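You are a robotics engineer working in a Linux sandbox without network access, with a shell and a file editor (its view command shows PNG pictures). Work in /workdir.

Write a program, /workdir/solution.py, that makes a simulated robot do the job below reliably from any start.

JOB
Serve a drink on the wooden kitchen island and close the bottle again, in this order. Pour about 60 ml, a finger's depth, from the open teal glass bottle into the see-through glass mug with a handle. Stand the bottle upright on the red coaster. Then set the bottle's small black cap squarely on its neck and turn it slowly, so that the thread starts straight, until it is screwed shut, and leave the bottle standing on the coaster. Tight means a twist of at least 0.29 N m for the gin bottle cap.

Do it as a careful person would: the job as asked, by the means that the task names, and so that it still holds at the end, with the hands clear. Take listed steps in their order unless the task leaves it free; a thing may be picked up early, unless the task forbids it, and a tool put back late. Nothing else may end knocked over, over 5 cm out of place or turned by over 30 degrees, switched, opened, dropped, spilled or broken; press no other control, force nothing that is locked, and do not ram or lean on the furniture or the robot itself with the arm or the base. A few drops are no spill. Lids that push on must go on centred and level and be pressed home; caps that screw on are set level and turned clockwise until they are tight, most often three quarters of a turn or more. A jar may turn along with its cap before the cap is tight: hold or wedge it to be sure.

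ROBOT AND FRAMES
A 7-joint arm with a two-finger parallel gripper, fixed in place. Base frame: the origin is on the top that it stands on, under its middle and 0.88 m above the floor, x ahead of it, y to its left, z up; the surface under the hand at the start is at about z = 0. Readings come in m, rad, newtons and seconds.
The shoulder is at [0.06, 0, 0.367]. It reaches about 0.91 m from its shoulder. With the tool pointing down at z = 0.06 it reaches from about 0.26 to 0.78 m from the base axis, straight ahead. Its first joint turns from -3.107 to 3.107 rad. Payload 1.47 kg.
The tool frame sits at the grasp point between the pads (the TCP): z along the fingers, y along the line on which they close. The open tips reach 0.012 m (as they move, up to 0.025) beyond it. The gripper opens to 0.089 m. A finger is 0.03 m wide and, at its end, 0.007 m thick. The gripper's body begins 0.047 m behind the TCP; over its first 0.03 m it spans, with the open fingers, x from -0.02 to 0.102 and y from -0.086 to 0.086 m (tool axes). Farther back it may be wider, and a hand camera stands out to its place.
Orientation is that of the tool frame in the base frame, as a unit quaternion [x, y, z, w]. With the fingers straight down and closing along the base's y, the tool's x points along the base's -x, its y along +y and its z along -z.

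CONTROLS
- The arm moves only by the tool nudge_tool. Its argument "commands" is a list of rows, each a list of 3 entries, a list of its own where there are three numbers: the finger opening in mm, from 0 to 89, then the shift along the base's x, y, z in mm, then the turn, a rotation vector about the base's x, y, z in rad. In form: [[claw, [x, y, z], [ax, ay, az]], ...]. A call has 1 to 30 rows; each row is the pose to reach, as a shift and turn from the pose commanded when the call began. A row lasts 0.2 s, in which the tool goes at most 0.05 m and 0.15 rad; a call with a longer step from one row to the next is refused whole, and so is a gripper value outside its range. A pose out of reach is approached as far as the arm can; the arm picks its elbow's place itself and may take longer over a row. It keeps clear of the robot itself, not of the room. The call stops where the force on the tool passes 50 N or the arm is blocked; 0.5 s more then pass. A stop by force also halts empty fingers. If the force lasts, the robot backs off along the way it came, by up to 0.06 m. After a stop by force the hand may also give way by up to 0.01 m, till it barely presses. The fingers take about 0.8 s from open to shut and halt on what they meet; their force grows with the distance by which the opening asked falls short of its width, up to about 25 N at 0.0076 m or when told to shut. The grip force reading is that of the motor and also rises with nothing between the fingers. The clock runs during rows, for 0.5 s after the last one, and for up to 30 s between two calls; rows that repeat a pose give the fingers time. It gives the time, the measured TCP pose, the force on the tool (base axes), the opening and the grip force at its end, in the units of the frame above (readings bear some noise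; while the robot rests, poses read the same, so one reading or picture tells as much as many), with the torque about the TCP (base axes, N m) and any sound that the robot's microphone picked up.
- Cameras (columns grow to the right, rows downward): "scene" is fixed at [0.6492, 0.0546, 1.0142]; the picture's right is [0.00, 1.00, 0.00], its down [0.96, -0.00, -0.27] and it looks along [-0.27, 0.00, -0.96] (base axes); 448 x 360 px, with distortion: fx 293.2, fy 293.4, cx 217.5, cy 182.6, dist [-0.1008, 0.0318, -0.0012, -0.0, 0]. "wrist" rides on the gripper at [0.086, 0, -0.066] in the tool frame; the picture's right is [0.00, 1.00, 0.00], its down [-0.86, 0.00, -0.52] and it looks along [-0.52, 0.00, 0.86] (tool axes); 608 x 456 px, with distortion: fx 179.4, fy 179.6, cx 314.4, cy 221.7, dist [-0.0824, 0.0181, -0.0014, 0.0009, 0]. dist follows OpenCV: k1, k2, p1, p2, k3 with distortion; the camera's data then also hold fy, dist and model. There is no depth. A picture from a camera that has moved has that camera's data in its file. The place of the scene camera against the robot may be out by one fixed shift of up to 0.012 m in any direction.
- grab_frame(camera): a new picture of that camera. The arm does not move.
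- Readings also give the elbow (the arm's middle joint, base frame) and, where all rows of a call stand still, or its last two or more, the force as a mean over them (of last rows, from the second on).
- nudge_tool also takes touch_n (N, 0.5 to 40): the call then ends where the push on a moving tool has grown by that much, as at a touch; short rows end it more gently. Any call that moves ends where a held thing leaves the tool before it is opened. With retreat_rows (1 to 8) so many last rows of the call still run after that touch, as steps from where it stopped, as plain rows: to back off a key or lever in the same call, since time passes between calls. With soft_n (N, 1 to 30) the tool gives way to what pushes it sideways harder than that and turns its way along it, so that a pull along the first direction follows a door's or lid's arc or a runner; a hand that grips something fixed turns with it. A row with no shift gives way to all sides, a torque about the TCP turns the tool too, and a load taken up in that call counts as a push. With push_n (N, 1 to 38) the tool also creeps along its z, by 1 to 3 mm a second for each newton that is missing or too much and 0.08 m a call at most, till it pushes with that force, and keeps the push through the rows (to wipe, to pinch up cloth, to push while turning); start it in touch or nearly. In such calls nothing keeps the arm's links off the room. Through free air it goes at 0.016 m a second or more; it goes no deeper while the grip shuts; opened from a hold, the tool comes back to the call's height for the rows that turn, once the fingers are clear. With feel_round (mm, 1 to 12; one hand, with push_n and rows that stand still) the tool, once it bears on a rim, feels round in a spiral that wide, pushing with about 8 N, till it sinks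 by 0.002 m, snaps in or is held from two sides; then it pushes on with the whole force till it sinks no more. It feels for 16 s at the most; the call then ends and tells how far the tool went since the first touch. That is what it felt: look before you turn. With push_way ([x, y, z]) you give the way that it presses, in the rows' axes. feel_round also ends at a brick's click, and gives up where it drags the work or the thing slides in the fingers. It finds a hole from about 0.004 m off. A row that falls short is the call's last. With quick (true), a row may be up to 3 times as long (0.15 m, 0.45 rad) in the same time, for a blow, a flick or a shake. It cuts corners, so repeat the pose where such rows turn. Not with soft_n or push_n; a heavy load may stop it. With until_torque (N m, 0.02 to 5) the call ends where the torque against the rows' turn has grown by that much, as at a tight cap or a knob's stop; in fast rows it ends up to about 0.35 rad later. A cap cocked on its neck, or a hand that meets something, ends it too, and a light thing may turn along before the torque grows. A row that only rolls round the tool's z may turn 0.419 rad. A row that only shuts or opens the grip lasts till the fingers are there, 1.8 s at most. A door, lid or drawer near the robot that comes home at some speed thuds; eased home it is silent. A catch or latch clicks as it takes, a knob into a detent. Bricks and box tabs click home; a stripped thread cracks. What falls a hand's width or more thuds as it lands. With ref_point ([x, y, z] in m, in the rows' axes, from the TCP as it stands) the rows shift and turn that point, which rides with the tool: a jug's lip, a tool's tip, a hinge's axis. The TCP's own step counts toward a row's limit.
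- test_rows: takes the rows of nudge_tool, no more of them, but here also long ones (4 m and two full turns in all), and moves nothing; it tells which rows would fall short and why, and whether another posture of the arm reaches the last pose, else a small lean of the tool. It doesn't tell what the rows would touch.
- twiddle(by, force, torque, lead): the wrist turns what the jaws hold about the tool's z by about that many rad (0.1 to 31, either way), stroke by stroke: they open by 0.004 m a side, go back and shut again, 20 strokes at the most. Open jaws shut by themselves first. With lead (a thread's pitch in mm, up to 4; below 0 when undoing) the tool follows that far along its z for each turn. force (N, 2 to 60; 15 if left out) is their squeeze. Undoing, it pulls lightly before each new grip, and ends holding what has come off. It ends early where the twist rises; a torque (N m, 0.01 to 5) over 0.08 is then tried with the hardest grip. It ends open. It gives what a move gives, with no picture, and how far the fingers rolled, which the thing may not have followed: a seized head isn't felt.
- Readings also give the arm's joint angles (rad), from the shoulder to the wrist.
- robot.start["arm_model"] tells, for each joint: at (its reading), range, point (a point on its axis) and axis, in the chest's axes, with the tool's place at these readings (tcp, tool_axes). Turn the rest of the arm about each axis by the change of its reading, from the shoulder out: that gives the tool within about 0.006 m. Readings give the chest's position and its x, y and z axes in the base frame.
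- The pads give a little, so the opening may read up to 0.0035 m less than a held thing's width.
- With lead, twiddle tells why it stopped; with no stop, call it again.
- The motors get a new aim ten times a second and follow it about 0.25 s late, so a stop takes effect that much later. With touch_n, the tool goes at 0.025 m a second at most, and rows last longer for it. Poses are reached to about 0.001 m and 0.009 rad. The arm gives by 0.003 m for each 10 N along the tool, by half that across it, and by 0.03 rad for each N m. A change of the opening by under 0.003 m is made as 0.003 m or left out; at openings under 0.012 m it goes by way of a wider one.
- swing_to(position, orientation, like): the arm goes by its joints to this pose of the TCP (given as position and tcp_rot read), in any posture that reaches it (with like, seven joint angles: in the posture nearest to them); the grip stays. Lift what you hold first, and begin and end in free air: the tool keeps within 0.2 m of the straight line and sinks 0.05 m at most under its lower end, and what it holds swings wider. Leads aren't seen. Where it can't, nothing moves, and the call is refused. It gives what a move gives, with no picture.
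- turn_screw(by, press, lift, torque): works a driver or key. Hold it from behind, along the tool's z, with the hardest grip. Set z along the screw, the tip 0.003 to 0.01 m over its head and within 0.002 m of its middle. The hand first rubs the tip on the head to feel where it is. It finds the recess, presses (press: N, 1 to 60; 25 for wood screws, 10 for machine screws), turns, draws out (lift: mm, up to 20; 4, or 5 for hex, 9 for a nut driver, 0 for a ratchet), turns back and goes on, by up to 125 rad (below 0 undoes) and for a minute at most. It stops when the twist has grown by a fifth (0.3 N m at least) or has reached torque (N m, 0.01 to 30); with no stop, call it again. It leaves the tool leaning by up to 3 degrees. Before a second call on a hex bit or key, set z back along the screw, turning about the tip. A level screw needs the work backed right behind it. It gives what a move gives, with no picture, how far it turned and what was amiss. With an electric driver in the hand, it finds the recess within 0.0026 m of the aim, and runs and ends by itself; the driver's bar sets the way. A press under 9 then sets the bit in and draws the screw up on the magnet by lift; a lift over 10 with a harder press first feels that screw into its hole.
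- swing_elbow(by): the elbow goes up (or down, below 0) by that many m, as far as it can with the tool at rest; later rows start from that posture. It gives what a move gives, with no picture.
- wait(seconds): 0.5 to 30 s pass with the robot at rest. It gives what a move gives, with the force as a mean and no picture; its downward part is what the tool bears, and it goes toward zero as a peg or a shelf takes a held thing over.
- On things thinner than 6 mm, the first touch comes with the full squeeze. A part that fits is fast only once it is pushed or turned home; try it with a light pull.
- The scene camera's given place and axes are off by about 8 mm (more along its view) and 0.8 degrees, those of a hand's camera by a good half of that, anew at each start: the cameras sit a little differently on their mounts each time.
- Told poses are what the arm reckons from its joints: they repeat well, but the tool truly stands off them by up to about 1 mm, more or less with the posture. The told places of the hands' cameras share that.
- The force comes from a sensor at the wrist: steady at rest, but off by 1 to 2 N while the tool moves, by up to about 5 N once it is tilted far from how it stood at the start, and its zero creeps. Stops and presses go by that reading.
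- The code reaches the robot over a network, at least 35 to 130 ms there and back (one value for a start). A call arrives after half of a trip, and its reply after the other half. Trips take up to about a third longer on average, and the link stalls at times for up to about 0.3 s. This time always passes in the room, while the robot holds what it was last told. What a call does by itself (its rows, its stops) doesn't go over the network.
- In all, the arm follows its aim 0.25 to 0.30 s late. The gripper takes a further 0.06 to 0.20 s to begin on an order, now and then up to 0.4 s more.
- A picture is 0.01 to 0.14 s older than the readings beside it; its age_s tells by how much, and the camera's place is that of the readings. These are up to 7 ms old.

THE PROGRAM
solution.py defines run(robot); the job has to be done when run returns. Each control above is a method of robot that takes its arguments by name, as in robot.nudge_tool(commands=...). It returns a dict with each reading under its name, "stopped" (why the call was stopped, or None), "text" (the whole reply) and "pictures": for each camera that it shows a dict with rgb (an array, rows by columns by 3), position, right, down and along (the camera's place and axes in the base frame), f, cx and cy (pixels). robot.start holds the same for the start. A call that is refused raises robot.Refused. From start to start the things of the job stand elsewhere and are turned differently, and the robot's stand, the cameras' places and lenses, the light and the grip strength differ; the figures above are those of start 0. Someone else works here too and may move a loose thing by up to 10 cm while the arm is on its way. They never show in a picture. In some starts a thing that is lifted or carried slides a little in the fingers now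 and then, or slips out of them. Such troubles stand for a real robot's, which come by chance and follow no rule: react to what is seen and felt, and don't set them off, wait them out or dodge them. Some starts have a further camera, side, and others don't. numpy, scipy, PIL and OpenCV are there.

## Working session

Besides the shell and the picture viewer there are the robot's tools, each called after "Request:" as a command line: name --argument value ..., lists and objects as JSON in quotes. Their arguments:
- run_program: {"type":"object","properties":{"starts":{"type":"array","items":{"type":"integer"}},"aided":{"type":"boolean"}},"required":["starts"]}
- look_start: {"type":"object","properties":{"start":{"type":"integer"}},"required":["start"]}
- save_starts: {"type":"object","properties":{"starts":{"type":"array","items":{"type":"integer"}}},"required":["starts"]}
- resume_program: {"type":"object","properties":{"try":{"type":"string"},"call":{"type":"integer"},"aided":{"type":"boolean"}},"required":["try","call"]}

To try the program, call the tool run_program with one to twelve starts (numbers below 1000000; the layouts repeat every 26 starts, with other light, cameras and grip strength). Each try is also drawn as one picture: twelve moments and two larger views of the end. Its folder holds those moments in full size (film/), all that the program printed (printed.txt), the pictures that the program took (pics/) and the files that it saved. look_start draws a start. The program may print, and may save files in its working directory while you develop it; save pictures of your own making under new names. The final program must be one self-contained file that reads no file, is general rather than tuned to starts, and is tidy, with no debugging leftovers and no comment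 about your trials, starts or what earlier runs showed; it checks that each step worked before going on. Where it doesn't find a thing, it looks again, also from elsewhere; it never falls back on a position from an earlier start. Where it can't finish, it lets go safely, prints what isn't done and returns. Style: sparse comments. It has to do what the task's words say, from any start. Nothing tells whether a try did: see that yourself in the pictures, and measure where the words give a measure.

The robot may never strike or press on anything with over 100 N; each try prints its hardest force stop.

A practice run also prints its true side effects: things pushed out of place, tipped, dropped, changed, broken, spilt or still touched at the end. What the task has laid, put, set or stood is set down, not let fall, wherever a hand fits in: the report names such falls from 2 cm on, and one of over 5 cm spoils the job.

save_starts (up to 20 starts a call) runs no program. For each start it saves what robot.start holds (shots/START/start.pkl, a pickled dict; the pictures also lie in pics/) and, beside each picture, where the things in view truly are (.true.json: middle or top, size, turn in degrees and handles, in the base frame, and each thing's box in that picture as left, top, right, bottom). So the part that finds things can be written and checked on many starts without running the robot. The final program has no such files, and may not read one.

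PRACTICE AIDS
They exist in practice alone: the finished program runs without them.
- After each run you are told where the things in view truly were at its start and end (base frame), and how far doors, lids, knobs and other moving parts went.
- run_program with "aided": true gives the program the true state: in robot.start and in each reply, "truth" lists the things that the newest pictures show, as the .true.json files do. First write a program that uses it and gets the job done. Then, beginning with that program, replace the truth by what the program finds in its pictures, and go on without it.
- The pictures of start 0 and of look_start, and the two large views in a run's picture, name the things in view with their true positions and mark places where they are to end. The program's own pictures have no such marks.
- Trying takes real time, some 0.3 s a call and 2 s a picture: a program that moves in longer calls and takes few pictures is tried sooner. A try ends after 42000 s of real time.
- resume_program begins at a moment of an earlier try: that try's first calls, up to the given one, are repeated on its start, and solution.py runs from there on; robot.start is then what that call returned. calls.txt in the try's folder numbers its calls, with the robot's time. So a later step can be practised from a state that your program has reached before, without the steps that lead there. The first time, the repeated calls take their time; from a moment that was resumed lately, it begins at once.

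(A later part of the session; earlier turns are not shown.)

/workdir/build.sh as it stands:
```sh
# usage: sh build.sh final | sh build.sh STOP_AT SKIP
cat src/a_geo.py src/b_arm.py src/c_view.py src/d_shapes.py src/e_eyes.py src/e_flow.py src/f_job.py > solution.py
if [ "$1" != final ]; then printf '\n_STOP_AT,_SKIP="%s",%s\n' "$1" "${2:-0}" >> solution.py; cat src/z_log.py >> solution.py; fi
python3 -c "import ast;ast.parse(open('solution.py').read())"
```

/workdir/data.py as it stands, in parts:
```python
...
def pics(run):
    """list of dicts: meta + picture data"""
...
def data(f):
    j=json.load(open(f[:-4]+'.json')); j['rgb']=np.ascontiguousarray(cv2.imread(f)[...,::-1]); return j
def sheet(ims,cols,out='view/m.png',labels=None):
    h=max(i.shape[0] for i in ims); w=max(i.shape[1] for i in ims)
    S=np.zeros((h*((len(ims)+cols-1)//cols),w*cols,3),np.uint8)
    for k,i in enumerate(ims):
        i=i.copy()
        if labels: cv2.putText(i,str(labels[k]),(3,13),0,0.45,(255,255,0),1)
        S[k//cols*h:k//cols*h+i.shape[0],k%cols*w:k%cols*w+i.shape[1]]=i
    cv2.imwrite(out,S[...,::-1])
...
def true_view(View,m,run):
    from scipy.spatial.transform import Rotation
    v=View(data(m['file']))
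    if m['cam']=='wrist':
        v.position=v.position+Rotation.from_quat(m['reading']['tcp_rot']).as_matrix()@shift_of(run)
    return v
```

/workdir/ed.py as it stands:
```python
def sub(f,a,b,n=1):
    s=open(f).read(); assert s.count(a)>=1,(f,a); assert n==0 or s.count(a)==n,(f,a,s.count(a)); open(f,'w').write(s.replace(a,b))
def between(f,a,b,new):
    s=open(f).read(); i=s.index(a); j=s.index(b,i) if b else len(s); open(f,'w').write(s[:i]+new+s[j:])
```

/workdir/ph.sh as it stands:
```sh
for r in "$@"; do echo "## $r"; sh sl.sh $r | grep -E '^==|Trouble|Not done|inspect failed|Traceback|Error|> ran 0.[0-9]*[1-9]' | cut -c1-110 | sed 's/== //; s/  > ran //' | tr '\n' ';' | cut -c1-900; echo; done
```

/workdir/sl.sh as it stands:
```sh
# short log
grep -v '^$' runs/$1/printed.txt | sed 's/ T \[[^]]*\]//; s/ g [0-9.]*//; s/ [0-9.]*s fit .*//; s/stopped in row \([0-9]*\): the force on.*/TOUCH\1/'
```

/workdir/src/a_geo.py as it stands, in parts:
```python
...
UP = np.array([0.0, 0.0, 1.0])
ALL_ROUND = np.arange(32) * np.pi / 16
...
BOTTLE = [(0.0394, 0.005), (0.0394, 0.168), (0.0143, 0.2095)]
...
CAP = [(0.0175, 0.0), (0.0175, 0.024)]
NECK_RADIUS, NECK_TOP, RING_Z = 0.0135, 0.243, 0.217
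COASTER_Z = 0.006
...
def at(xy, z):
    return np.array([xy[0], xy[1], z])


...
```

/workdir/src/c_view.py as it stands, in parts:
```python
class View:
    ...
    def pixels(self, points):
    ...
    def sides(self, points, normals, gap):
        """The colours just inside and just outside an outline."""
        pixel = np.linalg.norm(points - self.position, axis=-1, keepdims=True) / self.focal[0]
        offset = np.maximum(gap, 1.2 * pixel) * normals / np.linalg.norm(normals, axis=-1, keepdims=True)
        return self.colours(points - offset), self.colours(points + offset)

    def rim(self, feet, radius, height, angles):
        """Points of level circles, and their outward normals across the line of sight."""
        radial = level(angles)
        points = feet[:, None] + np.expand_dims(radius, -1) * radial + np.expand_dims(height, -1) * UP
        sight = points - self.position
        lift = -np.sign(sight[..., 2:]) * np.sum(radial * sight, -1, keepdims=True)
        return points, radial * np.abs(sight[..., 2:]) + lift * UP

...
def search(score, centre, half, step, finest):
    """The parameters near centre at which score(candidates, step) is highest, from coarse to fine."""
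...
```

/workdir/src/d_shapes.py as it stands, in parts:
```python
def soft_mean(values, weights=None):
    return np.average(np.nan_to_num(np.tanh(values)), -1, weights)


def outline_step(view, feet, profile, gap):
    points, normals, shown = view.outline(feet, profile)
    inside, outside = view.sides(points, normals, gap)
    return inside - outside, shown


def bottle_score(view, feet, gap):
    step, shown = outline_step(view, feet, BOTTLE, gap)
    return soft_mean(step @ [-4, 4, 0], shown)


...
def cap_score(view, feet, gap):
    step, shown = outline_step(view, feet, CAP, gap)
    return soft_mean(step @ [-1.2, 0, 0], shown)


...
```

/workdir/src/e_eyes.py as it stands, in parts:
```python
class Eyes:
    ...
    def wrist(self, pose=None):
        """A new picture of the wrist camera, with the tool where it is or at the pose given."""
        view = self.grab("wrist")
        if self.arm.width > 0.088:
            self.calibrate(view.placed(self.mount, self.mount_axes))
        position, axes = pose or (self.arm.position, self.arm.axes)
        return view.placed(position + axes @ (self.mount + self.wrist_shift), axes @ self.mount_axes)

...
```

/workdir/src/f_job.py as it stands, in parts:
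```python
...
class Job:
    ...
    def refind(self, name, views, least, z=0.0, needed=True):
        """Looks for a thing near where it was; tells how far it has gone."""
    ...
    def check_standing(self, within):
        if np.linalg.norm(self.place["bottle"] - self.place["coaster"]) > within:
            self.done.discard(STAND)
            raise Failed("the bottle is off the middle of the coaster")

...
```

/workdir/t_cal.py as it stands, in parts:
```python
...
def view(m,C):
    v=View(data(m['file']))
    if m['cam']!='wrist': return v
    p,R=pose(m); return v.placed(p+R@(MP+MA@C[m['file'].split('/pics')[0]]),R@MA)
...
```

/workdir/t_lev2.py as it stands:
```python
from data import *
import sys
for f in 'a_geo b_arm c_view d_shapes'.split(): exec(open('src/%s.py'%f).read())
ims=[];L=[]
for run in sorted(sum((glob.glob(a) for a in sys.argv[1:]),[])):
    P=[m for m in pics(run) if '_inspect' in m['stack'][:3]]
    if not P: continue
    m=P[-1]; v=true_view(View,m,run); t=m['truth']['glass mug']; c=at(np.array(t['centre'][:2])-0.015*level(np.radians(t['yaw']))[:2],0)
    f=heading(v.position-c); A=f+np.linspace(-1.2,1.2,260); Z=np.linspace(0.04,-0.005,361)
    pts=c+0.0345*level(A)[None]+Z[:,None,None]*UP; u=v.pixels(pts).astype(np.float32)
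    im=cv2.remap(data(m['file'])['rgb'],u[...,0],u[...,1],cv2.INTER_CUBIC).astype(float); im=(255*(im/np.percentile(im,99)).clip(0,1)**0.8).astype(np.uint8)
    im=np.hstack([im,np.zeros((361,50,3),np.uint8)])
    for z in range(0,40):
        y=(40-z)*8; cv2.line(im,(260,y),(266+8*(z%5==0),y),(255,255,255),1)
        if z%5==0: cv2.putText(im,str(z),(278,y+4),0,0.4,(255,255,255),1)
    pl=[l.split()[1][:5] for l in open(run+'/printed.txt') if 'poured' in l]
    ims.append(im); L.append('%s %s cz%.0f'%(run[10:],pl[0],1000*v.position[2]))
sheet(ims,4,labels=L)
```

```bash
cd /workdir && for n in 23 18; do sh sl.sh 023_start$n | awk '/== screw_cap/{f=1} f' | sed 's/ q \[[^]]*\]//; s/ K\[[^]]*\]//; s/ in\[[^]]*\]//; s/ w 0[.0-9]*//' | grep -E 'B\[|C\[|==|>' | cut -c1-140 | head -34; done
```

```text
== screw_cap
  > find_top bottle [0.2756 0.3498] 0.41 [0.41] err [-2.4 -0.2]
  > screw_cap cap [0.2765 0.3519] 0.15 [0.16] err [-1.5  1.9]
 #104 nudge 146.5 [0.2773, 0.3505, 0.2568] F [0.22, -0.23, 0.42]  B[0.277, 0.35, 0.127] y129.0 t0 y52.0 t0 
 #105 nudge 148.4 [0.2775, 0.351, 0.2567] F [0.01, -1.32, 4.77]  B[0.278, 0.351, 0.127] y129.0 t0 y52.0 t0 
 #106 nudge 154.7 [0.2775, 0.3511, 0.2558] F [0.2, -0.4, 3.5]  B[0.278, 0.351, 0.127] y127.0 t0 C[0.27, 0.357, 0.003] y-140.0 t0 y-28.0 t0 
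 #107 nudge 159.3 [0.2773, 0.3512, 0.2545] F [0.2, -0.4, 5.5]  B[0.278, 0.351, 0.127] y126.0 t0 y-142.0 t0 
 #108 nudge 164.6 [0.2775, 0.3512, 0.2539] F [0.3, -1.3, 5.6]  B[0.278, 0.351, 0.127] y90.0 t0 y126.0 t0 
 #109 nudge 166.7 [0.2773, 0.3511, 0.2538] F [0.17, -0.29, 0.26]  B[0.279, 0.351, 0.127] y90.0 t0 y126.0 t0 
== tighten
 #116 nudge 178.2 [0.2785, 0.3519, 0.2054] F [-1.3, -1.3, 36.7]  C[0.271, 0.357, 0.003] y-140.0 t0 y126.0 t0 
 #119 nudge 182.1 [0.2782, 0.3509, 0.2053] F [1.5, 1.1, 35.2]  B[0.279, 0.351, 0.127] y89.0 t0 y118.0 t0 
 #120 nudge 183.4 [0.2784, 0.3505, 0.2052] F [0.6, 1.6, 35.4]  B[0.279, 0.35, 0.127] y87.0 t0 C[0.271, 0.357, 0.003] y-141.0 t0 y110.0 t0 
 #121 nudge 184.8 [0.2786, 0.3501, 0.205] F [1.1, -0.2, 36.3]  B[0.279, 0.35, 0.127] y84.0 t0 y101.0 t0 
 #122 nudge 186.1 [0.2784, 0.3497, 0.2053] F [-0.1, -0.5, 36.5]  B[0.279, 0.349, 0.127] y80.0 t0 C[0.27, 0.357, 0.003] y-141.0 t0 y93.0 t0 
 #123 nudge 187.3 [0.2782, 0.3497, 0.2053] F [-0.4, -1.2, 37.0]  B[0.279, 0.349, 0.127] y72.0 t0 y85.0 t0 
 #124 nudge 188.7 [0.2781, 0.3501, 0.2053] F [1.1, -0.3, 35.5]  B[0.279, 0.349, 0.127] y63.0 t0 C[0.271, 0.357, 0.003] y-142.0 t0 y76.0 t0 
 #125 nudge 190.0 [0.2782, 0.35, 0.2053] F [0.3, 0.3, 36.0]  B[0.278, 0.349, 0.127] y55.0 t0 y68.0 t0 
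 #126 nudge 191.9 [0.2774, 0.3507, 0.2059] F [0.6, -0.3, 0.6]  B[0.278, 0.35, 0.127] y54.0 t0 C[0.27, 0.357, 0.003] y-142.0 t0 y68.0 t0 
 #127 nudge 193.8 [0.2772, 0.3504, 0.3003] F [0.1, -0.3, 0.1]  B[0.278, 0.349, 0.127] y54.0 t0 y68.0 t0 
  > find_top bottle [0.2771 0.3488] 0.46 [0.46] err [-0.9 -0.2]
  > tighten cap [0.2773 0.348 ] 0.12 [0.12] err [-0.7 -1. ]
== screw_cap
  > find_top bottle [ 0.5244 -0.0218] 0.52 [0.52] err [0.4 0.2]
  > screw_cap cap [ 0.5201 -0.0211] 0.21 [0.21] err [-3.9  0.9]
 #104 nudge 139.5 [0.5215, -0.0216, 0.2562] F [1.2, -0.1, 4.2]  B[0.523, -0.025, 0.128] y42.0 t1 y-56.0 t1 
 #105 nudge 144.2 [0.5215, -0.0234, 0.2553] F [0.4, -2.2, 4.5]  B[0.519, -0.023, 0.128] y31.0 t2 C[0.523, -0.024, 0.003] y9.0 t0 y-171.0 t2 
 #106 nudge 148.0 [0.5204, -0.021, 0.2549] F [-1.4, 1.0, 4.1]  B[0.52, -0.017, 0.128] y8.0 t2 y97.0 t2 
 #107 nudge 150.0 [0.52, -0.0212, 0.2545] F [0.01, 0.04, -0.03]  B[0.516, -0.017, 0.127] y8.0 t0 y97.0 t0 
== tighten
 #112 nudge 158.4 [0.5208, -0.021, 0.2057] F [-1.8, 0.6, 14.5]  B[0.517, -0.017, 0.127] y8.0 t0 y97.0 t0 
 #117 nudge 164.4 [0.52, -0.0215, 0.205] F [0.0, -0.9, 36.5]  B[0.517, -0.017, 0.127] y7.0 t0 y89.0 t0 
 #118 nudge 165.6 [0.5195, -0.0216, 0.2052] F [-1.6, -1.1, 37.6]  B[0.517, -0.017, 0.127] y6.0 t0 y81.0 t0 
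 #119 nudge 166.8 [0.5193, -0.0211, 0.205] F [-1.8, 0.0, 37.6]  B[0.517, -0.016, 0.127] y3.0 t0 y73.0 t0 
 #120 nudge 168.0 [0.5192, -0.0206, 0.205] F [-1.8, 0.8, 37.5]  B[0.518, -0.015, 0.127] y-2.0 t0 C[0.523, -0.024, 0.003] y8.0 t0 y64.0 t0 
 #121 nudge 169.2 [0.5197, -0.0205, 0.205] F [-0.8, 1.7, 37.1]  B[0.519, -0.014, 0.127] y-7.0 t0 C[0.524, -0.024, 0.003] y8.0 t0 y56.0 t0 
 #122 nudge 170.4 [0.5201, -0.0206, 0.205] F [0.0, 0.1, 36.4]  B[0.521, -0.015, 0.127] y-15.0 t0 y48.0 t0 
 #123 nudge 172.2 [0.5195, -0.0209, 0.2058] F [0.3, 0.0, 0.6]  B[0.52, -0.015, 0.127] y-16.0 t0 C[0.523, -0.024, 0.003] y8.0 t0 y47.0 t0 
 #124 nudge 173.9 [0.5196, -0.0211, 0.2998] F [0.1, 0.1, -0.1]  B[0.521, -0.015, 0.127] y-16.0 t0 y47.0 t0 
  > find_top bottle [ 0.5209 -0.0153] 0.55 [0.55] err [-0.1 -0.3]
  > tighten cap [ 0.5178 -0.0137] 0.21 [0.22] err [-3.2  1.3]
```

```bash
cd /workdir && cat > t_top.py <<'E'
from data import *
import sys
for f in 'a_geo b_arm c_view d_shapes'.split(): exec(open('src/%s.py'%f).read())
U=(NECK_TOP-0.019)*UP
def top(view,feet,gap): return cap_score(view,feet+U,gap)
def topg(view,feet,gap):
    step,shown=outline_step(view,feet+U,CAP,gap); return soft_mean(step@[0,-2,0],shown)
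def topa(view,feet,gap):
    step,shown=outline_step(view,feet+U,CAP,gap); return soft_mean(step@[1,-3,1],shown)
def body(view,feet,gap):
    step,shown=outline_step(view,feet,BOTTLE,gap); return soft_mean(step@[-1,0,0],shown)
S=dict(bottle=bottle_score,top=top,topg=topg,topa=topa,body=body,tb=lambda *a:top(*a)+bottle_score(*a),tgb=lambda *a:topg(*a)+bottle_score(*a),tab=lambda *a:topa(*a)+bottle_score(*a),tgbody=lambda *a:topg(*a)+body(*a))
E={k:[] for k in S};N=[];V={k:[] for k in S};ims=[]
for run in sorted(glob.glob('runs/0[12]*')):
  if not os.path.exists(run+'/meta.pkl'): continue
  try: P=[m for m in pics(run) if 'find_top' in m['stack'][:3]]
  except AssertionError: continue
  for m in P:
    v=true_view(View,m,run); c=np.array(m['truth']['gin bottle']['centre'][:2])
    for k,f in S.items():
        s,val=search(lambda p,g:f(v,np.c_[p,np.full(len(p),COASTER_Z)],g),c+[0.001,0.001],0.008,0.001,0.00017); E[k].append(1000*(s-c)); V[k].append(val)
    N.append(run[5:])
    u=v.pixels(at(c,COASTER_Z+0.225)).astype(int); im=data(m['file'])['rgb']
    if '023' in run and len(ims)<24: ims.append(cv2.resize(np.pad(im,((100,100),(100,100),(0,0)))[u[1]+100-60:u[1]+100+60,u[0]+100-60:u[0]+100+60],None,fx=2,fy=2))
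print(len(N)); sheet(ims[::2],6)
for k,e in E.items():
    e=np.array(e); r=np.linalg.norm(e,axis=1); print(k.ljust(7),'median',np.median(e,0).round(2),'sd',e.std(0).round(2),'r50 %.2f r90 %.2f max %.2f'%(*np.percentile(r,[50,90]),r.max()),N[r.argmax()],'val min %.2f med %.2f'%(min(V[k]),np.median(V[k])))
E
python3 t_top.py
```

```text
28
bottle  median [-0.32  0.1 ] sd [1.37 1.17] r50 1.75 r90 2.45 max 3.62 021_start3 val min 0.41 med 0.63
top     median [-2.2   0.68] sd [2.34 1.3 ] r50 3.15 r90 5.32 max 6.83 023_start13 val min 0.12 med 0.21
topg    median [-1.5  0.4] sd [2.35 1.29] r50 2.39 r90 5.38 max 6.60 023_start13 val min 0.21 med 0.34
topa    median [-0.58  0.16] sd [2.38 1.44] r50 2.24 r90 4.69 max 6.32 023_start13 val min 0.16 med 0.27
body    median [-0.12  0.54] sd [1.31 1.38] r50 1.75 r90 2.86 max 3.54 023_start22 val min 0.32 med 0.41
tb      median [-0.88  0.  ] sd [1.96 1.24] r50 2.12 r90 3.83 max 4.64 023_start13 val min 0.52 med 0.74
tgb     median [-0.52  0.18] sd [2.05 1.32] r50 2.15 r90 3.93 max 4.74 023_start13 val min 0.57 med 0.85
tab     median [-0.6  0. ] sd [1.74 1.18] r50 1.69 r90 3.31 max 4.32 023_start13 val min 0.54 med 0.83
tgbody  median [-0.9  0.4] sd [2.18 1.49] r50 2.69 r90 4.34 max 5.26 021_start4 val min 0.59 med 0.68
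```

View /workdir/view/m.png

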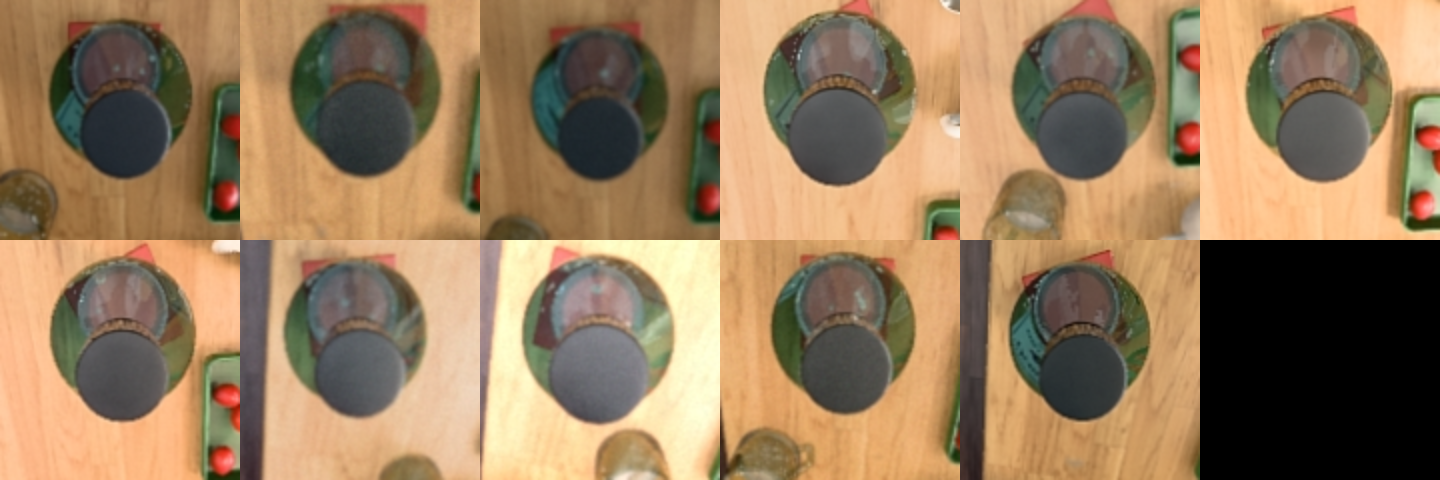

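```bash
cd /workdir && python3 - <<'E'
s=open('t_top.py').read()
a=s.index('S=dict('); b=s.index('E={k')
s=s[:a]+'''def disc(w,z=0.2475,r=0.0172):
    def f(view,feet,gap):
        i,o=view.sides(*view.rim(feet,r,z,ALL_ROUND),gap); return soft_mean((i-o)@w)
    return f
S=dict(bottle=bottle_score,a=disc([0,-3,3]),b=disc([-1,-2,3]),c=disc([-2,-2,4]),d=disc([-1,-2,3],r=0.0167),e=disc([-1,-2,3],z=0.25),f=disc([-1,-2,3],z=0.245),g=lambda *a:disc([-1,-2,3])(*a)+bottle_score(*a))
'''+s[b:]
s=s.replace("'find_top' in","sys.argv[1] in")
open('t_top.py','w').write(s)
E
python3 t_top.py find_top; python3 - <<'E'
import re
s=open('/workdir/t_top.py').read().replace("'val min %.2f med %.2f'%(min(V[k])","'val max %.2f med %.2f'%(max(V[k])")
open('/workdir/t_top2.py','w').write(s)
E
python3 t_top2.py find_neck | cut -d' ' -f1,18-
```

```text
28
bottle  median [-0.32  0.1 ] sd [1.37 1.17] r50 1.75 r90 2.45 max 3.62 021_start3 val min 0.41 med 0.63
a       median [-0.54 -0.6 ] sd [1.28 1.08] r50 1.45 r90 2.52 max 3.63 023_start25 val min 0.28 med 0.42
b       median [-0.8 -0.6] sd [1.29 1.1 ] r50 1.52 r90 2.59 max 3.63 023_start25 val min 0.28 med 0.45
c       median [-0.84 -0.6 ] sd [1.28 1.12] r50 1.56 r90 2.58 max 3.63 023_start25 val min 0.34 med 0.56
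d       median [-0.16 -0.68] sd [1.23 1.13] r50 1.43 r90 2.40 max 4.31 023_start25 val min 0.33 med 0.54
e       median [-0.5  -0.24] sd [1.66 1.09] r50 1.59 r90 3.27 max 3.93 021_start3 val min 0.28 med 0.41
f       median [-0.92 -0.6 ] sd [1.19 1.1 ] r50 1.71 r90 2.29 max 3.94 023_start25 val min 0.33 med 0.50
g       median [-0.92 -0.4 ] sd [1.3  1.11] r50 1.53 r90 2.47 max 3.31 023_start25 val min 0.77 med 0.99
35
bottle max 0.85 med 0.63
a max 13.62 019_start32 val max 0.53 med 0.21
b 12.52 max 13.62 019_start32 val max 0.56 med 0.22
c 12.46 max 13.62 019_start32 val max 0.66 med 0.28
d r90 12.65 max 13.33 019_start32 val max 0.61 med 0.24
e r90 12.72 max 13.77 019_start32 val max 0.55 med 0.20
f max 13.37 025_start17 val max 0.58 med 0.25
g max 8.99 019_start43 val max 1.18 med 0.64
```

```bash
cd /workdir && cat > e1.py <<'E'
from ed import *
F='src/f_job.py'
between(F,'''            view = [self.eyes.wrist()]
            if self.refind("bottle", view, 0.3, COASTER_Z) < 0.012:
                seen =''','                return self.check_standing(0.025)','''            if self.refind("bottle", [self.eyes.wrist()], 0.3, COASTER_Z) < 0.012:
                if np.linalg.norm(self.place["bottle"] - felt) < 0.005:
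                    self.place["bottle"] = felt
''')
E
python3 e1.py; sed -i "s/|> ran 0.\[0-9\]\*\[1-9\]/|poured|> contact/" ph.sh; cat ph.sh; sh build.sh none 0
```

```text
for r in "$@"; do echo "## $r"; sh sl.sh $r | grep -E '^==|Trouble|Not done|inspect failed|Traceback|Error|poured|> contact' | cut -c1-110 | sed 's/== //; s/  > ran //' | tr '\n' ';' | cut -c1-900; echo; done
```

Request:
run_program --starts '[24,50,52,53,54,55,57,58,59,60]' --aided true

```text
start 24: the program ran to its end; ended at 188 s after 130 calls; force stops 0; side effects: none; picture: runs/026_start24/film.png
truly, at the start (base frame, m): gin bottle middle [0.66, 0.094, 0.122], turned -39.0 degrees; glass mug middle [0.366, 0.013, 0.05], turned 106.0 degrees; coaster middle [0.492, 0.02, 0.003], turned 84.0 degrees; blender lid middle [0.35, -0.45, 0.3], turned 180.0 degrees; blender jug middle [0.325, -0.45, 0.203], turned -180.0 degrees; milk jug middle [0.26, -0.162, 0.065], turned 90.0 degrees; blender rotor middle [0.35, -0.45, 0.127], turned to -0.0 degrees (shut 0.0, open 360.0); strawberry middle [0.417, -0.195, 0.017], turned -13.0 degrees; mixer head middle [0.69, -0.441, 0.247], turned to -0.0 degrees (shut 0.0, open 52.0); strawberry middle [0.425, -0.161, 0.016], turned 22.0 degrees
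truly, at the end (base frame, m): gin bottle middle [0.491, 0.022, 0.127], turned -124.0 degrees; glass mug middle [0.366, 0.013, 0.05], turned 106.0 degrees; coaster middle [0.493, 0.02, 0.003], turned 82.0 degrees; gin bottle cap middle [0.491, 0.022, 0.24], turned 27.0 degrees; strawberry middle [0.452, -0.141, 0.015], turned -105.0 degrees; strawberry middle [0.373, -0.139, 0.015], turned -3.0 degrees; strawberry middle [0.425, -0.161, 0.016], turned 22.0 degrees; punnet middle [0.42, -0.17, 0.015], turned 0.0 degrees; milk jug middle [0.26, -0.162, 0.065], turned 90.0 degrees; strawberry middle [0.417, -0.195, 0.017], turned -13.0 degrees; strawberry middle [0.461, -0.194, 0.016], turned -20.0 degrees; cream jug middle [0.59, -0.173, 0.045], turned 90.0 degrees; strawberry middle [0.378, -0.189, 0.017], turned 1.0 degrees; teaspoon middle [0.69, -0.18, 0.004], turned 85.0 degrees
truly, parts that move: blender rotor turns from 0 (shut) to 360 (open) degrees: -0 at the start, -0 to -0 on the way, -0 at the end; mixer head turns from 0 (shut) to 52 (open) degrees: -0 at the start, -0 to -0 on the way, -0 at the end; blender speed dial turns from 0 (shut) to 120 (open) degrees: 0 at the start, 0 to 0 on the way, 0 at the end; mixer whisk turns from 0 (shut) to 360 (open) degrees: -0 at the start, -0 to -0 on the way, -0 at the end

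start 50: the program ran to its end; ended at 284 s after 191 calls; force stops 0; side effects: none; picture: runs/026_start50/film.png
truly, at the start (base frame, m): gin bottle middle [0.66, 0.094, 0.122], turned -39.0 degrees; glass mug middle [0.366, 0.013, 0.05], turned 106.0 degrees; coaster middle [0.492, 0.02, 0.003], turned 84.0 degrees
truly, at the end (base frame, m): gin bottle middle [0.499, 0.017, 0.127], turned -150.0 degrees; glass mug middle [0.366, 0.013, 0.05], turned 106.0 degrees; coaster middle [0.492, 0.02, 0.003], turned 82.0 degrees; gin bottle cap middle [0.499, 0.017, 0.24], turned 19.0 degrees; strawberry middle [0.452, -0.141, 0.015], turned -105.0 degrees; strawberry middle [0.373, -0.139, 0.015], turned -3.0 degrees; strawberry middle [0.425, -0.161, 0.016], turned 22.0 degrees; punnet middle [0.42, -0.17, 0.015], turned 0.0 degrees; cream jug middle [0.59, -0.173, 0.045], turned 90.0 degrees; strawberry middle [0.461, -0.194, 0.016], turned -20.0 degrees; strawberry middle [0.417, -0.195, 0.017], turned -13.0 degrees; milk jug middle [0.26, -0.162, 0.065], turned 90.0 degrees; strawberry middle [0.378, -0.189, 0.017], turned 1.0 degrees; teaspoon middle [0.69, -0.18, 0.004], turned 85.0 degrees
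truly, parts that move: blender speed dial turns from 0 (shut) to 120 (open) degrees: 0 at the start, 0 to 0 on the way, 0 at the end; mixer whisk turns from 0 (shut) to 360 (open) degrees: -0 at the start, -0 to -0 on the way, -0 at the end

start 52: the program ran to its end; ended at 176 s after 122 calls; force stops 0; side effects: none; picture: runs/026_start52/film.png
truly, at the start (base frame, m): gin bottle middle [0.638, 0.043, 0.122], turned -86.0 degrees; glass mug middle [0.376, 0.108, 0.05], turned 84.0 degrees; coaster middle [0.507, -0.016, 0.003], turned -93.0 degrees; blender lid middle [0.35, -0.45, 0.3], turned 180.0 degrees; blender jug middle [0.325, -0.45, 0.203], turned -180.0 degrees; blender rotor middle [0.35, -0.45, 0.127], turned to -0.0 degrees (shut 0.0, open 360.0); blender speed dial middle [0.35, -0.362, 0.048], turned to 0.0 degrees (shut 0.0, open 120.0); milk jug middle [0.26, -0.162, 0.065], turned 90.0 degrees; jug blender middle [0.35, -0.45, 0.067], turned 180.0 degrees; strawberry middle [0.378, -0.189, 0.017], turned 1.0 degrees; strawberry middle [0.417, -0.195, 0.017], turned -13.0 degrees; strawberry middle [0.461, -0.194, 0.016], turned -20.0 degrees; mixer head middle [0.69, -0.441, 0.247], turned to -0.0 degrees (shut 0.0, open 52.0); strawberry middle [0.425, -0.161, 0.016], turned 22.0 degrees; strawberry middle [0.373, -0.139, 0.015], turned -3.0 degrees; punnet middle [0.42, -0.17, 0.015], turned 0.0 degrees
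truly, at the end (base frame, m): gin bottle middle [0.512, -0.017, 0.128], turned 167.0 degrees; glass mug middle [0.376, 0.108, 0.05], turned 84.0 degrees; coaster middle [0.508, -0.016, 0.003], turned -96.0 degrees; gin bottle cap middle [0.512, -0.017, 0.241], turned 4.0 degrees; strawberry middle [0.452, -0.141, 0.015], turned -105.0 degrees; strawberry middle [0.425, -0.161, 0.016], turned 22.0 degrees; strawberry middle [0.373, -0.139, 0.015], turned -3.0 degrees; cream jug middle [0.59, -0.173, 0.045], turned 90.0 degrees; punnet middle [0.42, -0.17, 0.015], turned 0.0 degrees; strawberry middle [0.461, -0.194, 0.016], turned -20.0 degrees; strawberry middle [0.417, -0.195, 0.017], turned -13.0 degrees; strawberry middle [0.378, -0.189, 0.017], turned 1.0 degrees; milk jug middle [0.26, -0.162, 0.065], turned 90.0 degrees; teaspoon middle [0.69, -0.18, 0.004], turned 85.0 degrees; blender lid middle [0.35, -0.45, 0.3], turned 180.0 degrees
truly, parts that move: blender rotor turns from 0 (shut) to 360 (open) degrees: -0 at the start, -0 to -0 on the way, -0 at the end; blender speed dial turns from 0 (shut) to 120 (open) degrees: 0 at the start, 0 to 0 on the way, 0 at the end; mixer head turns from 0 (shut) to 52 (open) degrees: -0 at the start, -0 to -0 on the way, -0 at the end; mixer whisk turns from 0 (shut) to 360 (open) degrees: -0 at the start, -0 to -0 on the way, -0 at the end

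start 53: the program ran to its end; ended at 212 s after 144 calls; force stops 0; side effects: none; picture: runs/026_start53/film.png
truly, at the start (base frame, m): gin bottle middle [0.646, -0.046, 0.122], turned 177.0 degrees; glass mug middle [0.314, 0.067, 0.05], turned -57.0 degrees; coaster middle [0.514, 0.102, 0.003], turned -146.0 degrees; blender lid middle [0.35, -0.45, 0.3], turned 180.0 degrees; blender jug middle [0.325, -0.45, 0.203], turned -180.0 degrees; blender rotor middle [0.35, -0.45, 0.127], turned to -0.0 degrees (shut 0.0, open 360.0); milk jug middle [0.26, -0.162, 0.065], turned 90.0 degrees; blender speed dial middle [0.35, -0.362, 0.048], turned to 0.0 degrees (shut 0.0, open 120.0); strawberry middle [0.378, -0.189, 0.017], turned 1.0 degrees; strawberry middle [0.417, -0.195, 0.017], turned -13.0 degrees; strawberry middle [0.425, -0.161, 0.016], turned 22.0 degrees; strawberry middle [0.373, -0.139, 0.015], turned -3.0 degrees; strawberry middle [0.461, -0.194, 0.016], turned -20.0 degrees; punnet middle [0.42, -0.17, 0.015], turned 0.0 degrees; strawberry middle [0.452, -0.141, 0.015], turned -105.0 degrees; jug blender middle [0.35, -0.45, 0.067], turned 180.0 degrees
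truly, at the end (base frame, m): gin bottle middle [0.516, 0.095, 0.127], turned 126.0 degrees; glass mug middle [0.314, 0.067, 0.05], turned -57.0 degrees; coaster middle [0.514, 0.102, 0.003], turned -149.0 degrees; gin bottle cap middle [0.516, 0.095, 0.24], turned 29.0 degrees; strawberry middle [0.452, -0.141, 0.015], turned -105.0 degrees; strawberry middle [0.373, -0.139, 0.015], turned -3.0 degrees; strawberry middle [0.425, -0.161, 0.016], turned 22.0 degrees; cream jug middle [0.59, -0.173, 0.045], turned 90.0 degrees; punnet middle [0.42, -0.17, 0.015], turned 0.0 degrees; strawberry middle [0.461, -0.194, 0.016], turned -20.0 degrees; strawberry middle [0.417, -0.195, 0.017], turned -13.0 degrees; milk jug middle [0.26, -0.162, 0.065], turned 90.0 degrees; strawberry middle [0.378, -0.189, 0.017], turned 1.0 degrees
truly, parts that move: blender rotor turns from 0 (shut) to 360 (open) degrees: -0 at the start, -0 to -0 on the way, -0 at the end; blender speed dial turns from 0 (shut) to 120 (open) degrees: 0 at the start, 0 to 0 on the way, 0 at the end; mixer whisk turns from 0 (shut) to 360 (open) degrees: -0 at the start, -0 to -0 on the way, -0 at the end

start 54: the program ran to its end; ended at 149 s after 119 calls; force stops 0; side effects: none; picture: runs/026_start54/film.png
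truly, at the start (base frame, m): gin bottle middle [0.679, -0.035, 0.122], turned 115.0 degrees; glass mug middle [0.328, 0.097, 0.05], turned -166.0 degrees; coaster middle [0.514, 0.028, 0.003], turned -148.0 degrees
truly, at the end (base frame, m): gin bottle middle [0.518, 0.032, 0.128], turned 104.0 degrees; glass mug middle [0.328, 0.097, 0.05], turned -166.0 degrees; coaster middle [0.514, 0.028, 0.003], turned -148.0 degrees
truly, parts that move: mixer whisk turns from 0 (shut) to 360 (open) degrees: -0 at the start, -0 to -0 on the way, -0 at the end; mixer head turns from 0 (shut) to 52 (open) degrees: -0 at the start, -0 to -0 on the way, -0 at the end

start 55: the program ran to its end; ended at 176 s after 119 calls; force stops 0; side effects: none; picture: runs/026_start55/film.png
truly, at the start (base frame, m): gin bottle middle [0.608, 0.024, 0.122], turned 97.0 degrees; glass mug middle [0.283, 0.109, 0.05], turned 160.0 degrees; coaster middle [0.502, 0.116, 0.003], turned -92.0 degrees
truly, at the end (base frame, m): gin bottle middle [0.499, 0.119, 0.128], turned 38.0 degrees; glass mug middle [0.283, 0.109, 0.05], turned 160.0 degrees; coaster middle [0.502, 0.116, 0.003], turned -94.0 degrees; gin bottle cap middle [0.499, 0.119, 0.241], turned 39.0 degrees; strawberry middle [0.402, -0.141, 0.015], turned -105.0 degrees; cream jug middle [0.54, -0.173, 0.045], turned 90.0 degrees; strawberry middle [0.375, -0.161, 0.016], turned 22.0 degrees; strawberry middle [0.323, -0.139, 0.015], turned -3.0 degrees; punnet middle [0.37, -0.17, 0.015], turned 0.0 degrees; strawberry middle [0.411, -0.194, 0.016], turned -20.0 degrees; strawberry middle [0.367, -0.195, 0.017], turned -13.0 degrees; strawberry middle [0.328, -0.189, 0.017],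 turned 1.0 degrees; milk jug middle [0.21, -0.162, 0.065], turned 90.0 degrees
truly, parts that move: mixer whisk turns from 0 (shut) to 360 (open) degrees: -0 at the start, -0 to -0 on the way, -0 at the end

start 57: the program ran to its end; ended at 274 s after 196 calls; force stops 0; side effects: none; picture: runs/026_start57/film.png
truly, at the start (base frame, m): gin bottle middle [0.653, -0.012, 0.122], turned -142.0 degrees; glass mug middle [0.265, -0.012, 0.05], turned -103.0 degrees; coaster middle [0.508, 0.041, 0.003], turned -101.0 degrees
truly, at the end (base frame, m): gin bottle middle [0.51, 0.043, 0.127], turned 166.0 degrees; glass mug middle [0.265, -0.012, 0.05], turned -103.0 degrees; coaster middle [0.509, 0.041, 0.003], turned -103.0 degrees; gin bottle cap middle [0.51, 0.043, 0.24], turned 37.0 degrees; strawberry middle [0.452, -0.141, 0.015], turned -105.0 degrees; strawberry middle [0.373, -0.139, 0.015], turned -3.0 degrees; strawberry middle [0.425, -0.161, 0.016], turned 22.0 degrees; cream jug middle [0.59, -0.173, 0.045], turned 90.0 degrees; punnet middle [0.42, -0.17, 0.015], turned 0.0 degrees; strawberry middle [0.461, -0.194, 0.016], turned -20.0 degrees; strawberry middle [0.417, -0.195, 0.017], turned -13.0 degrees; milk jug middle [0.26, -0.162, 0.065], turned 90.0 degrees; strawberry middle [0.378, -0.189, 0.017], turned 1.0 degrees; teaspoon middle [0.69, -0.18, 0.004], turned 85.0 degrees
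truly, parts that move: mixer whisk turns from 0 (shut) to 360 (open) degrees: -0 at the start, -0 to -0 on the way, -0 at the end

start 58: the program ran to its end; ended at 231 s after 160 calls; force stops 0; side effects: none; picture: runs/026_start58/film.png
truly, at the start (base frame, m): gin bottle middle [0.64, 0.114, 0.122], turned -98.0 degrees; glass mug middle [0.203, 0.097, 0.05], turned -160.0 degrees; coaster middle [0.466, 0.059, 0.003], turned 114.0 degrees
truly, at the end (base frame, m): gin bottle middle [0.467, 0.056, 0.127], turned 146.0 degrees; glass mug middle [0.203, 0.097, 0.05], turned -159.0 degrees; coaster middle [0.467, 0.059, 0.003], turned 111.0 degrees; gin bottle cap middle [0.467, 0.056, 0.24], turned -3.0 degrees; strawberry middle [0.402, -0.141, 0.015], turned -105.0 degrees; strawberry middle [0.375, -0.161, 0.016], turned 22.0 degrees; strawberry middle [0.323, -0.139, 0.015], turned -3.0 degrees; cream jug middle [0.54, -0.173, 0.045], turned 90.0 degrees; punnet middle [0.37, -0.17, 0.015], turned 0.0 degrees; strawberry middle [0.411, -0.194, 0.016], turned -20.0 degrees; strawberry middle [0.367, -0.195, 0.017], turned -13.0 degrees; strawberry middle [0.328, -0.189, 0.017], turned 1.0 degrees; milk jug middle [0.21, -0.162, 0.065], turned 90.0 degrees; teaspoon middle [0.64, -0.18, 0.004], turned 85.0 degrees
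truly, parts that move: mixer whisk turns from 0 (shut) to 360 (open) degrees: -0 at the start, -0 to -0 on the way, -0 at the end

start 59: the program ran to its end; ended at 172 s after 120 calls; force stops 0; side effects: none; picture: runs/026_start59/film.png
truly, at the start (base frame, m): gin bottle middle [0.659, -0.005, 0.122], turned -150.0 degrees; glass mug middle [0.297, 0.047, 0.05], turned -179.0 degrees; coaster middle [0.486, -0.035, 0.003], turned 84.0 degrees
truly, at the end (base frame, m): gin bottle middle [0.488, -0.033, 0.127], turned 137.0 degrees; glass mug middle [0.297, 0.047, 0.05], turned -179.0 degrees; coaster middle [0.486, -0.035, 0.003], turned 82.0 degrees; gin bottle cap middle [0.488, -0.033, 0.24], turned 28.0 degrees; strawberry middle [0.452, -0.141, 0.015], turned -105.0 degrees; strawberry middle [0.373, -0.139, 0.015], turned -3.0 degrees; strawberry middle [0.425, -0.161, 0.016], turned 22.0 degrees; punnet middle [0.42, -0.17, 0.015], turned 0.0 degrees; milk jug middle [0.26, -0.162, 0.065], turned 90.0 degrees; strawberry middle [0.417, -0.195, 0.017], turned -13.0 degrees; strawberry middle [0.461, -0.194, 0.016], turned -20.0 degrees; strawberry middle [0.378, -0.189, 0.017], turned 1.0 degrees; cream jug middle [0.59, -0.173, 0.045], turned 90.0 degrees; teaspoon middle [0.69, -0.18, 0.004], turned 85.0 degrees; blender lid middle [0.35, -0.45, 0.3], turned 180.0 degrees; blender speed dial middle [0.35, -0.362, 0.048], turned to 0.0 degrees (shut 0.0, open 120.0)
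truly, parts that move: mixer whisk turns from 0 (shut) to 360 (open) degrees: -0 at the start, -0 to -0 on the way, -0 at the end; blender speed dial turns from 0 (shut) to 120 (open) degrees: 0 at the start, 0 to 0 on the way, 0 at the end

start 60: the program ran to its end; ended at 403 s after 255 calls; force stops 0; side effects: none; picture: runs/026_start60/film.png
truly, at the start (base frame, m): gin bottle middle [0.662, 0.048, 0.122], turned 94.0 degrees; glass mug middle [0.302, -0.004, 0.05], turned -63.0 degrees; coaster middle [0.516, 0.077, 0.003], turned 177.0 degrees; strawberry middle [0.452, -0.141, 0.015], turned -105.0 degrees; blender lid middle [0.35, -0.45, 0.3], turned 180.0 degrees; strawberry middle [0.425, -0.161, 0.016], turned 22.0 degrees; strawberry middle [0.373, -0.139, 0.015], turned -3.0 degrees; milk jug middle [0.26, -0.162, 0.065], turned 90.0 degrees; strawberry middle [0.417, -0.195, 0.017], turned -13.0 degrees; strawberry middle [0.461, -0.194, 0.016], turned -20.0 degrees; cream jug middle [0.59, -0.173, 0.045], turned 90.0 degrees; punnet middle [0.42, -0.17, 0.015], turned 0.0 degrees; strawberry middle [0.378, -0.189, 0.017], turned 1.0 degrees; blender jug middle [0.325, -0.45, 0.203], turned -180.0 degrees; blender speed dial middle [0.35, -0.362, 0.048], turned to 0.0 degrees (shut 0.0, open 120.0); mixer head middle [0.69, -0.441, 0.247], turned to -0.0 degrees (shut 0.0, open 52.0)
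truly, at the end (base frame, m): gin bottle middle [0.515, 0.075, 0.127], turned 12.0 degrees; glass mug middle [0.302, -0.004, 0.05], turned -63.0 degrees; coaster middle [0.516, 0.077, 0.003], turned 174.0 degrees; gin bottle cap middle [0.515, 0.075, 0.24], turned -77.0 degrees; strawberry middle [0.452, -0.141, 0.015], turned -105.0 degrees; strawberry middle [0.373, -0.139, 0.015], turned -3.0 degrees; strawberry middle [0.425, -0.161, 0.016], turned 22.0 degrees; cream jug middle [0.59, -0.173, 0.045], turned 90.0 degrees; punnet middle [0.42, -0.17, 0.015], turned 0.0 degrees; strawberry middle [0.461, -0.194, 0.016], turned -20.0 degrees; strawberry middle [0.417, -0.195, 0.017], turned -13.0 degrees; milk jug middle [0.26, -0.162, 0.065], turned 90.0 degrees; strawberry middle [0.378, -0.189, 0.017], turned 1.0 degrees
truly, parts that move: blender speed dial turns from 0 (shut) to 120 (open) degrees: 0 at the start, 0 to 0 on the way, 0 at the end; mixer head turns from 0 (shut) to 52 (open) degrees: -0 at the start, -0 to -0 on the way, -0 at the end; mixer whisk turns from 0 (shut) to 360 (open) degrees: -0 at the start, -0 to -0 on the way, -0 at the end
```

```bash
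cd /workdir; sh ph.sh $(ls runs | grep ^026); python3 t_lev2.py 'runs/026*'
```

```text
## 026_start24
survey;take_bottle;pour;meter;  poured 0.5080917250517599 weight 6.2;stand_bottle;take_cap;set_cap;  > contact [ 21. -13.];  > contact [5. 0.];screw_cap;tighten;

## 026_start50
survey;take_bottle;Trouble: the bottle slid in the fingers;let_go;survey;take_bottle;Trouble: the bottle slid in the fingers;let_go;survey;take_bottle;pour;meter;  poured 0.5178654420093788 weight 6.699999999999999;stand_bottle;take_cap;set_cap;  > contact [ 6. -7.];  > contact [ -3. -17.];  > contact [16.  5.];  > contact [8. 5.];screw_cap;tighten;

## 026_start52
survey;take_bottle;pour;meter;  poured 0.512932236268637 weight 6.9;stand_bottle;take_cap;set_cap;screw_cap;tighten;

## 026_start53
survey;take_bottle;Trouble: the bottle slid in the fingers;let_go;survey;take_bottle;pour;meter;  poured 0.5110665920892197 weight 7.1;stand_bottle;take_cap;set_cap;screw_cap;tighten;

## 026_start54
survey;take_bottle;pour;meter;  poured 0.5204899061885816 weight 6.800000000000001;stand_bottle;take_cap;Trouble: stopped in row 11: the held thing left the tool; the commanded pose is now the measured one;let_go;survey;take_cap;Trouble: there is no free way for the arm;let_go;survey;take_cap;Trouble: there is no free way for the arm;let_go;survey;take_cap;Trouble: there is no free way for the arm;let_go;survey;take_cap;Trouble: there is no free way for the arm;let_go;Not done: set the cap on; screw the cap shut;

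## 026_start55
survey;take_bottle;pour;meter;  poured 0.47177981444002653 weight 6.5;stand_bottle;take_cap;set_cap;screw_cap;tighten;

## 026_start57
survey;take_bottle;Trouble: the bottle slid in the fingers;let_go;survey;take_bottle;Trouble: the bottle slid in the fingers;let_go;survey;take_bottle;Trouble: the bottle slid in the fingers;let_go;survey;take_bottle;pour;meter;  poured 0.5251895128628614 weight 6.9;stand_bottle;take_cap;set_cap;screw_cap;tighten;

## 026_start58
survey;take_bottle;pour;Trouble: stopped in row 5: the held thing left the tool; the commanded pose is now the measured one;let_go;survey;take_bottle;pour;meter;  poured 0.5144022000606584 weight 7.2;stand_bottle;take_cap;set_cap;  > contact [ -3. -14.];  > contact [-22. -11.];screw_cap;tighten;

## 026_start59
survey;take_bottle;pour;meter;  poured 0.5081457050609363 weight 6.9;stand_bottle;take_cap;set_cap;screw_cap;tighten;

## 026_start60
survey;take_bottle;Trouble: the bottle slid in the fingers;let_go;survey;take_bottle;Trouble: the bottle slid in the fingers;let_go;survey;take_bottle;pour;meter;  poured 0.5581629034328586 weight 7.2;stand_bottle;take_cap;Trouble: stopped in row 11: the held thing left the tool; the commanded pose is now the measured one;let_go;survey;take_cap;turn_cap;Trouble: stopped in row 14: the held thing left the tool; the commanded pose is now the measured one;let_go;survey;take_cap;turn_cap;turn_cap;set_cap;  > contact [-13.  11.];  > contact [-16.   3.];screw_cap;tighten;
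```

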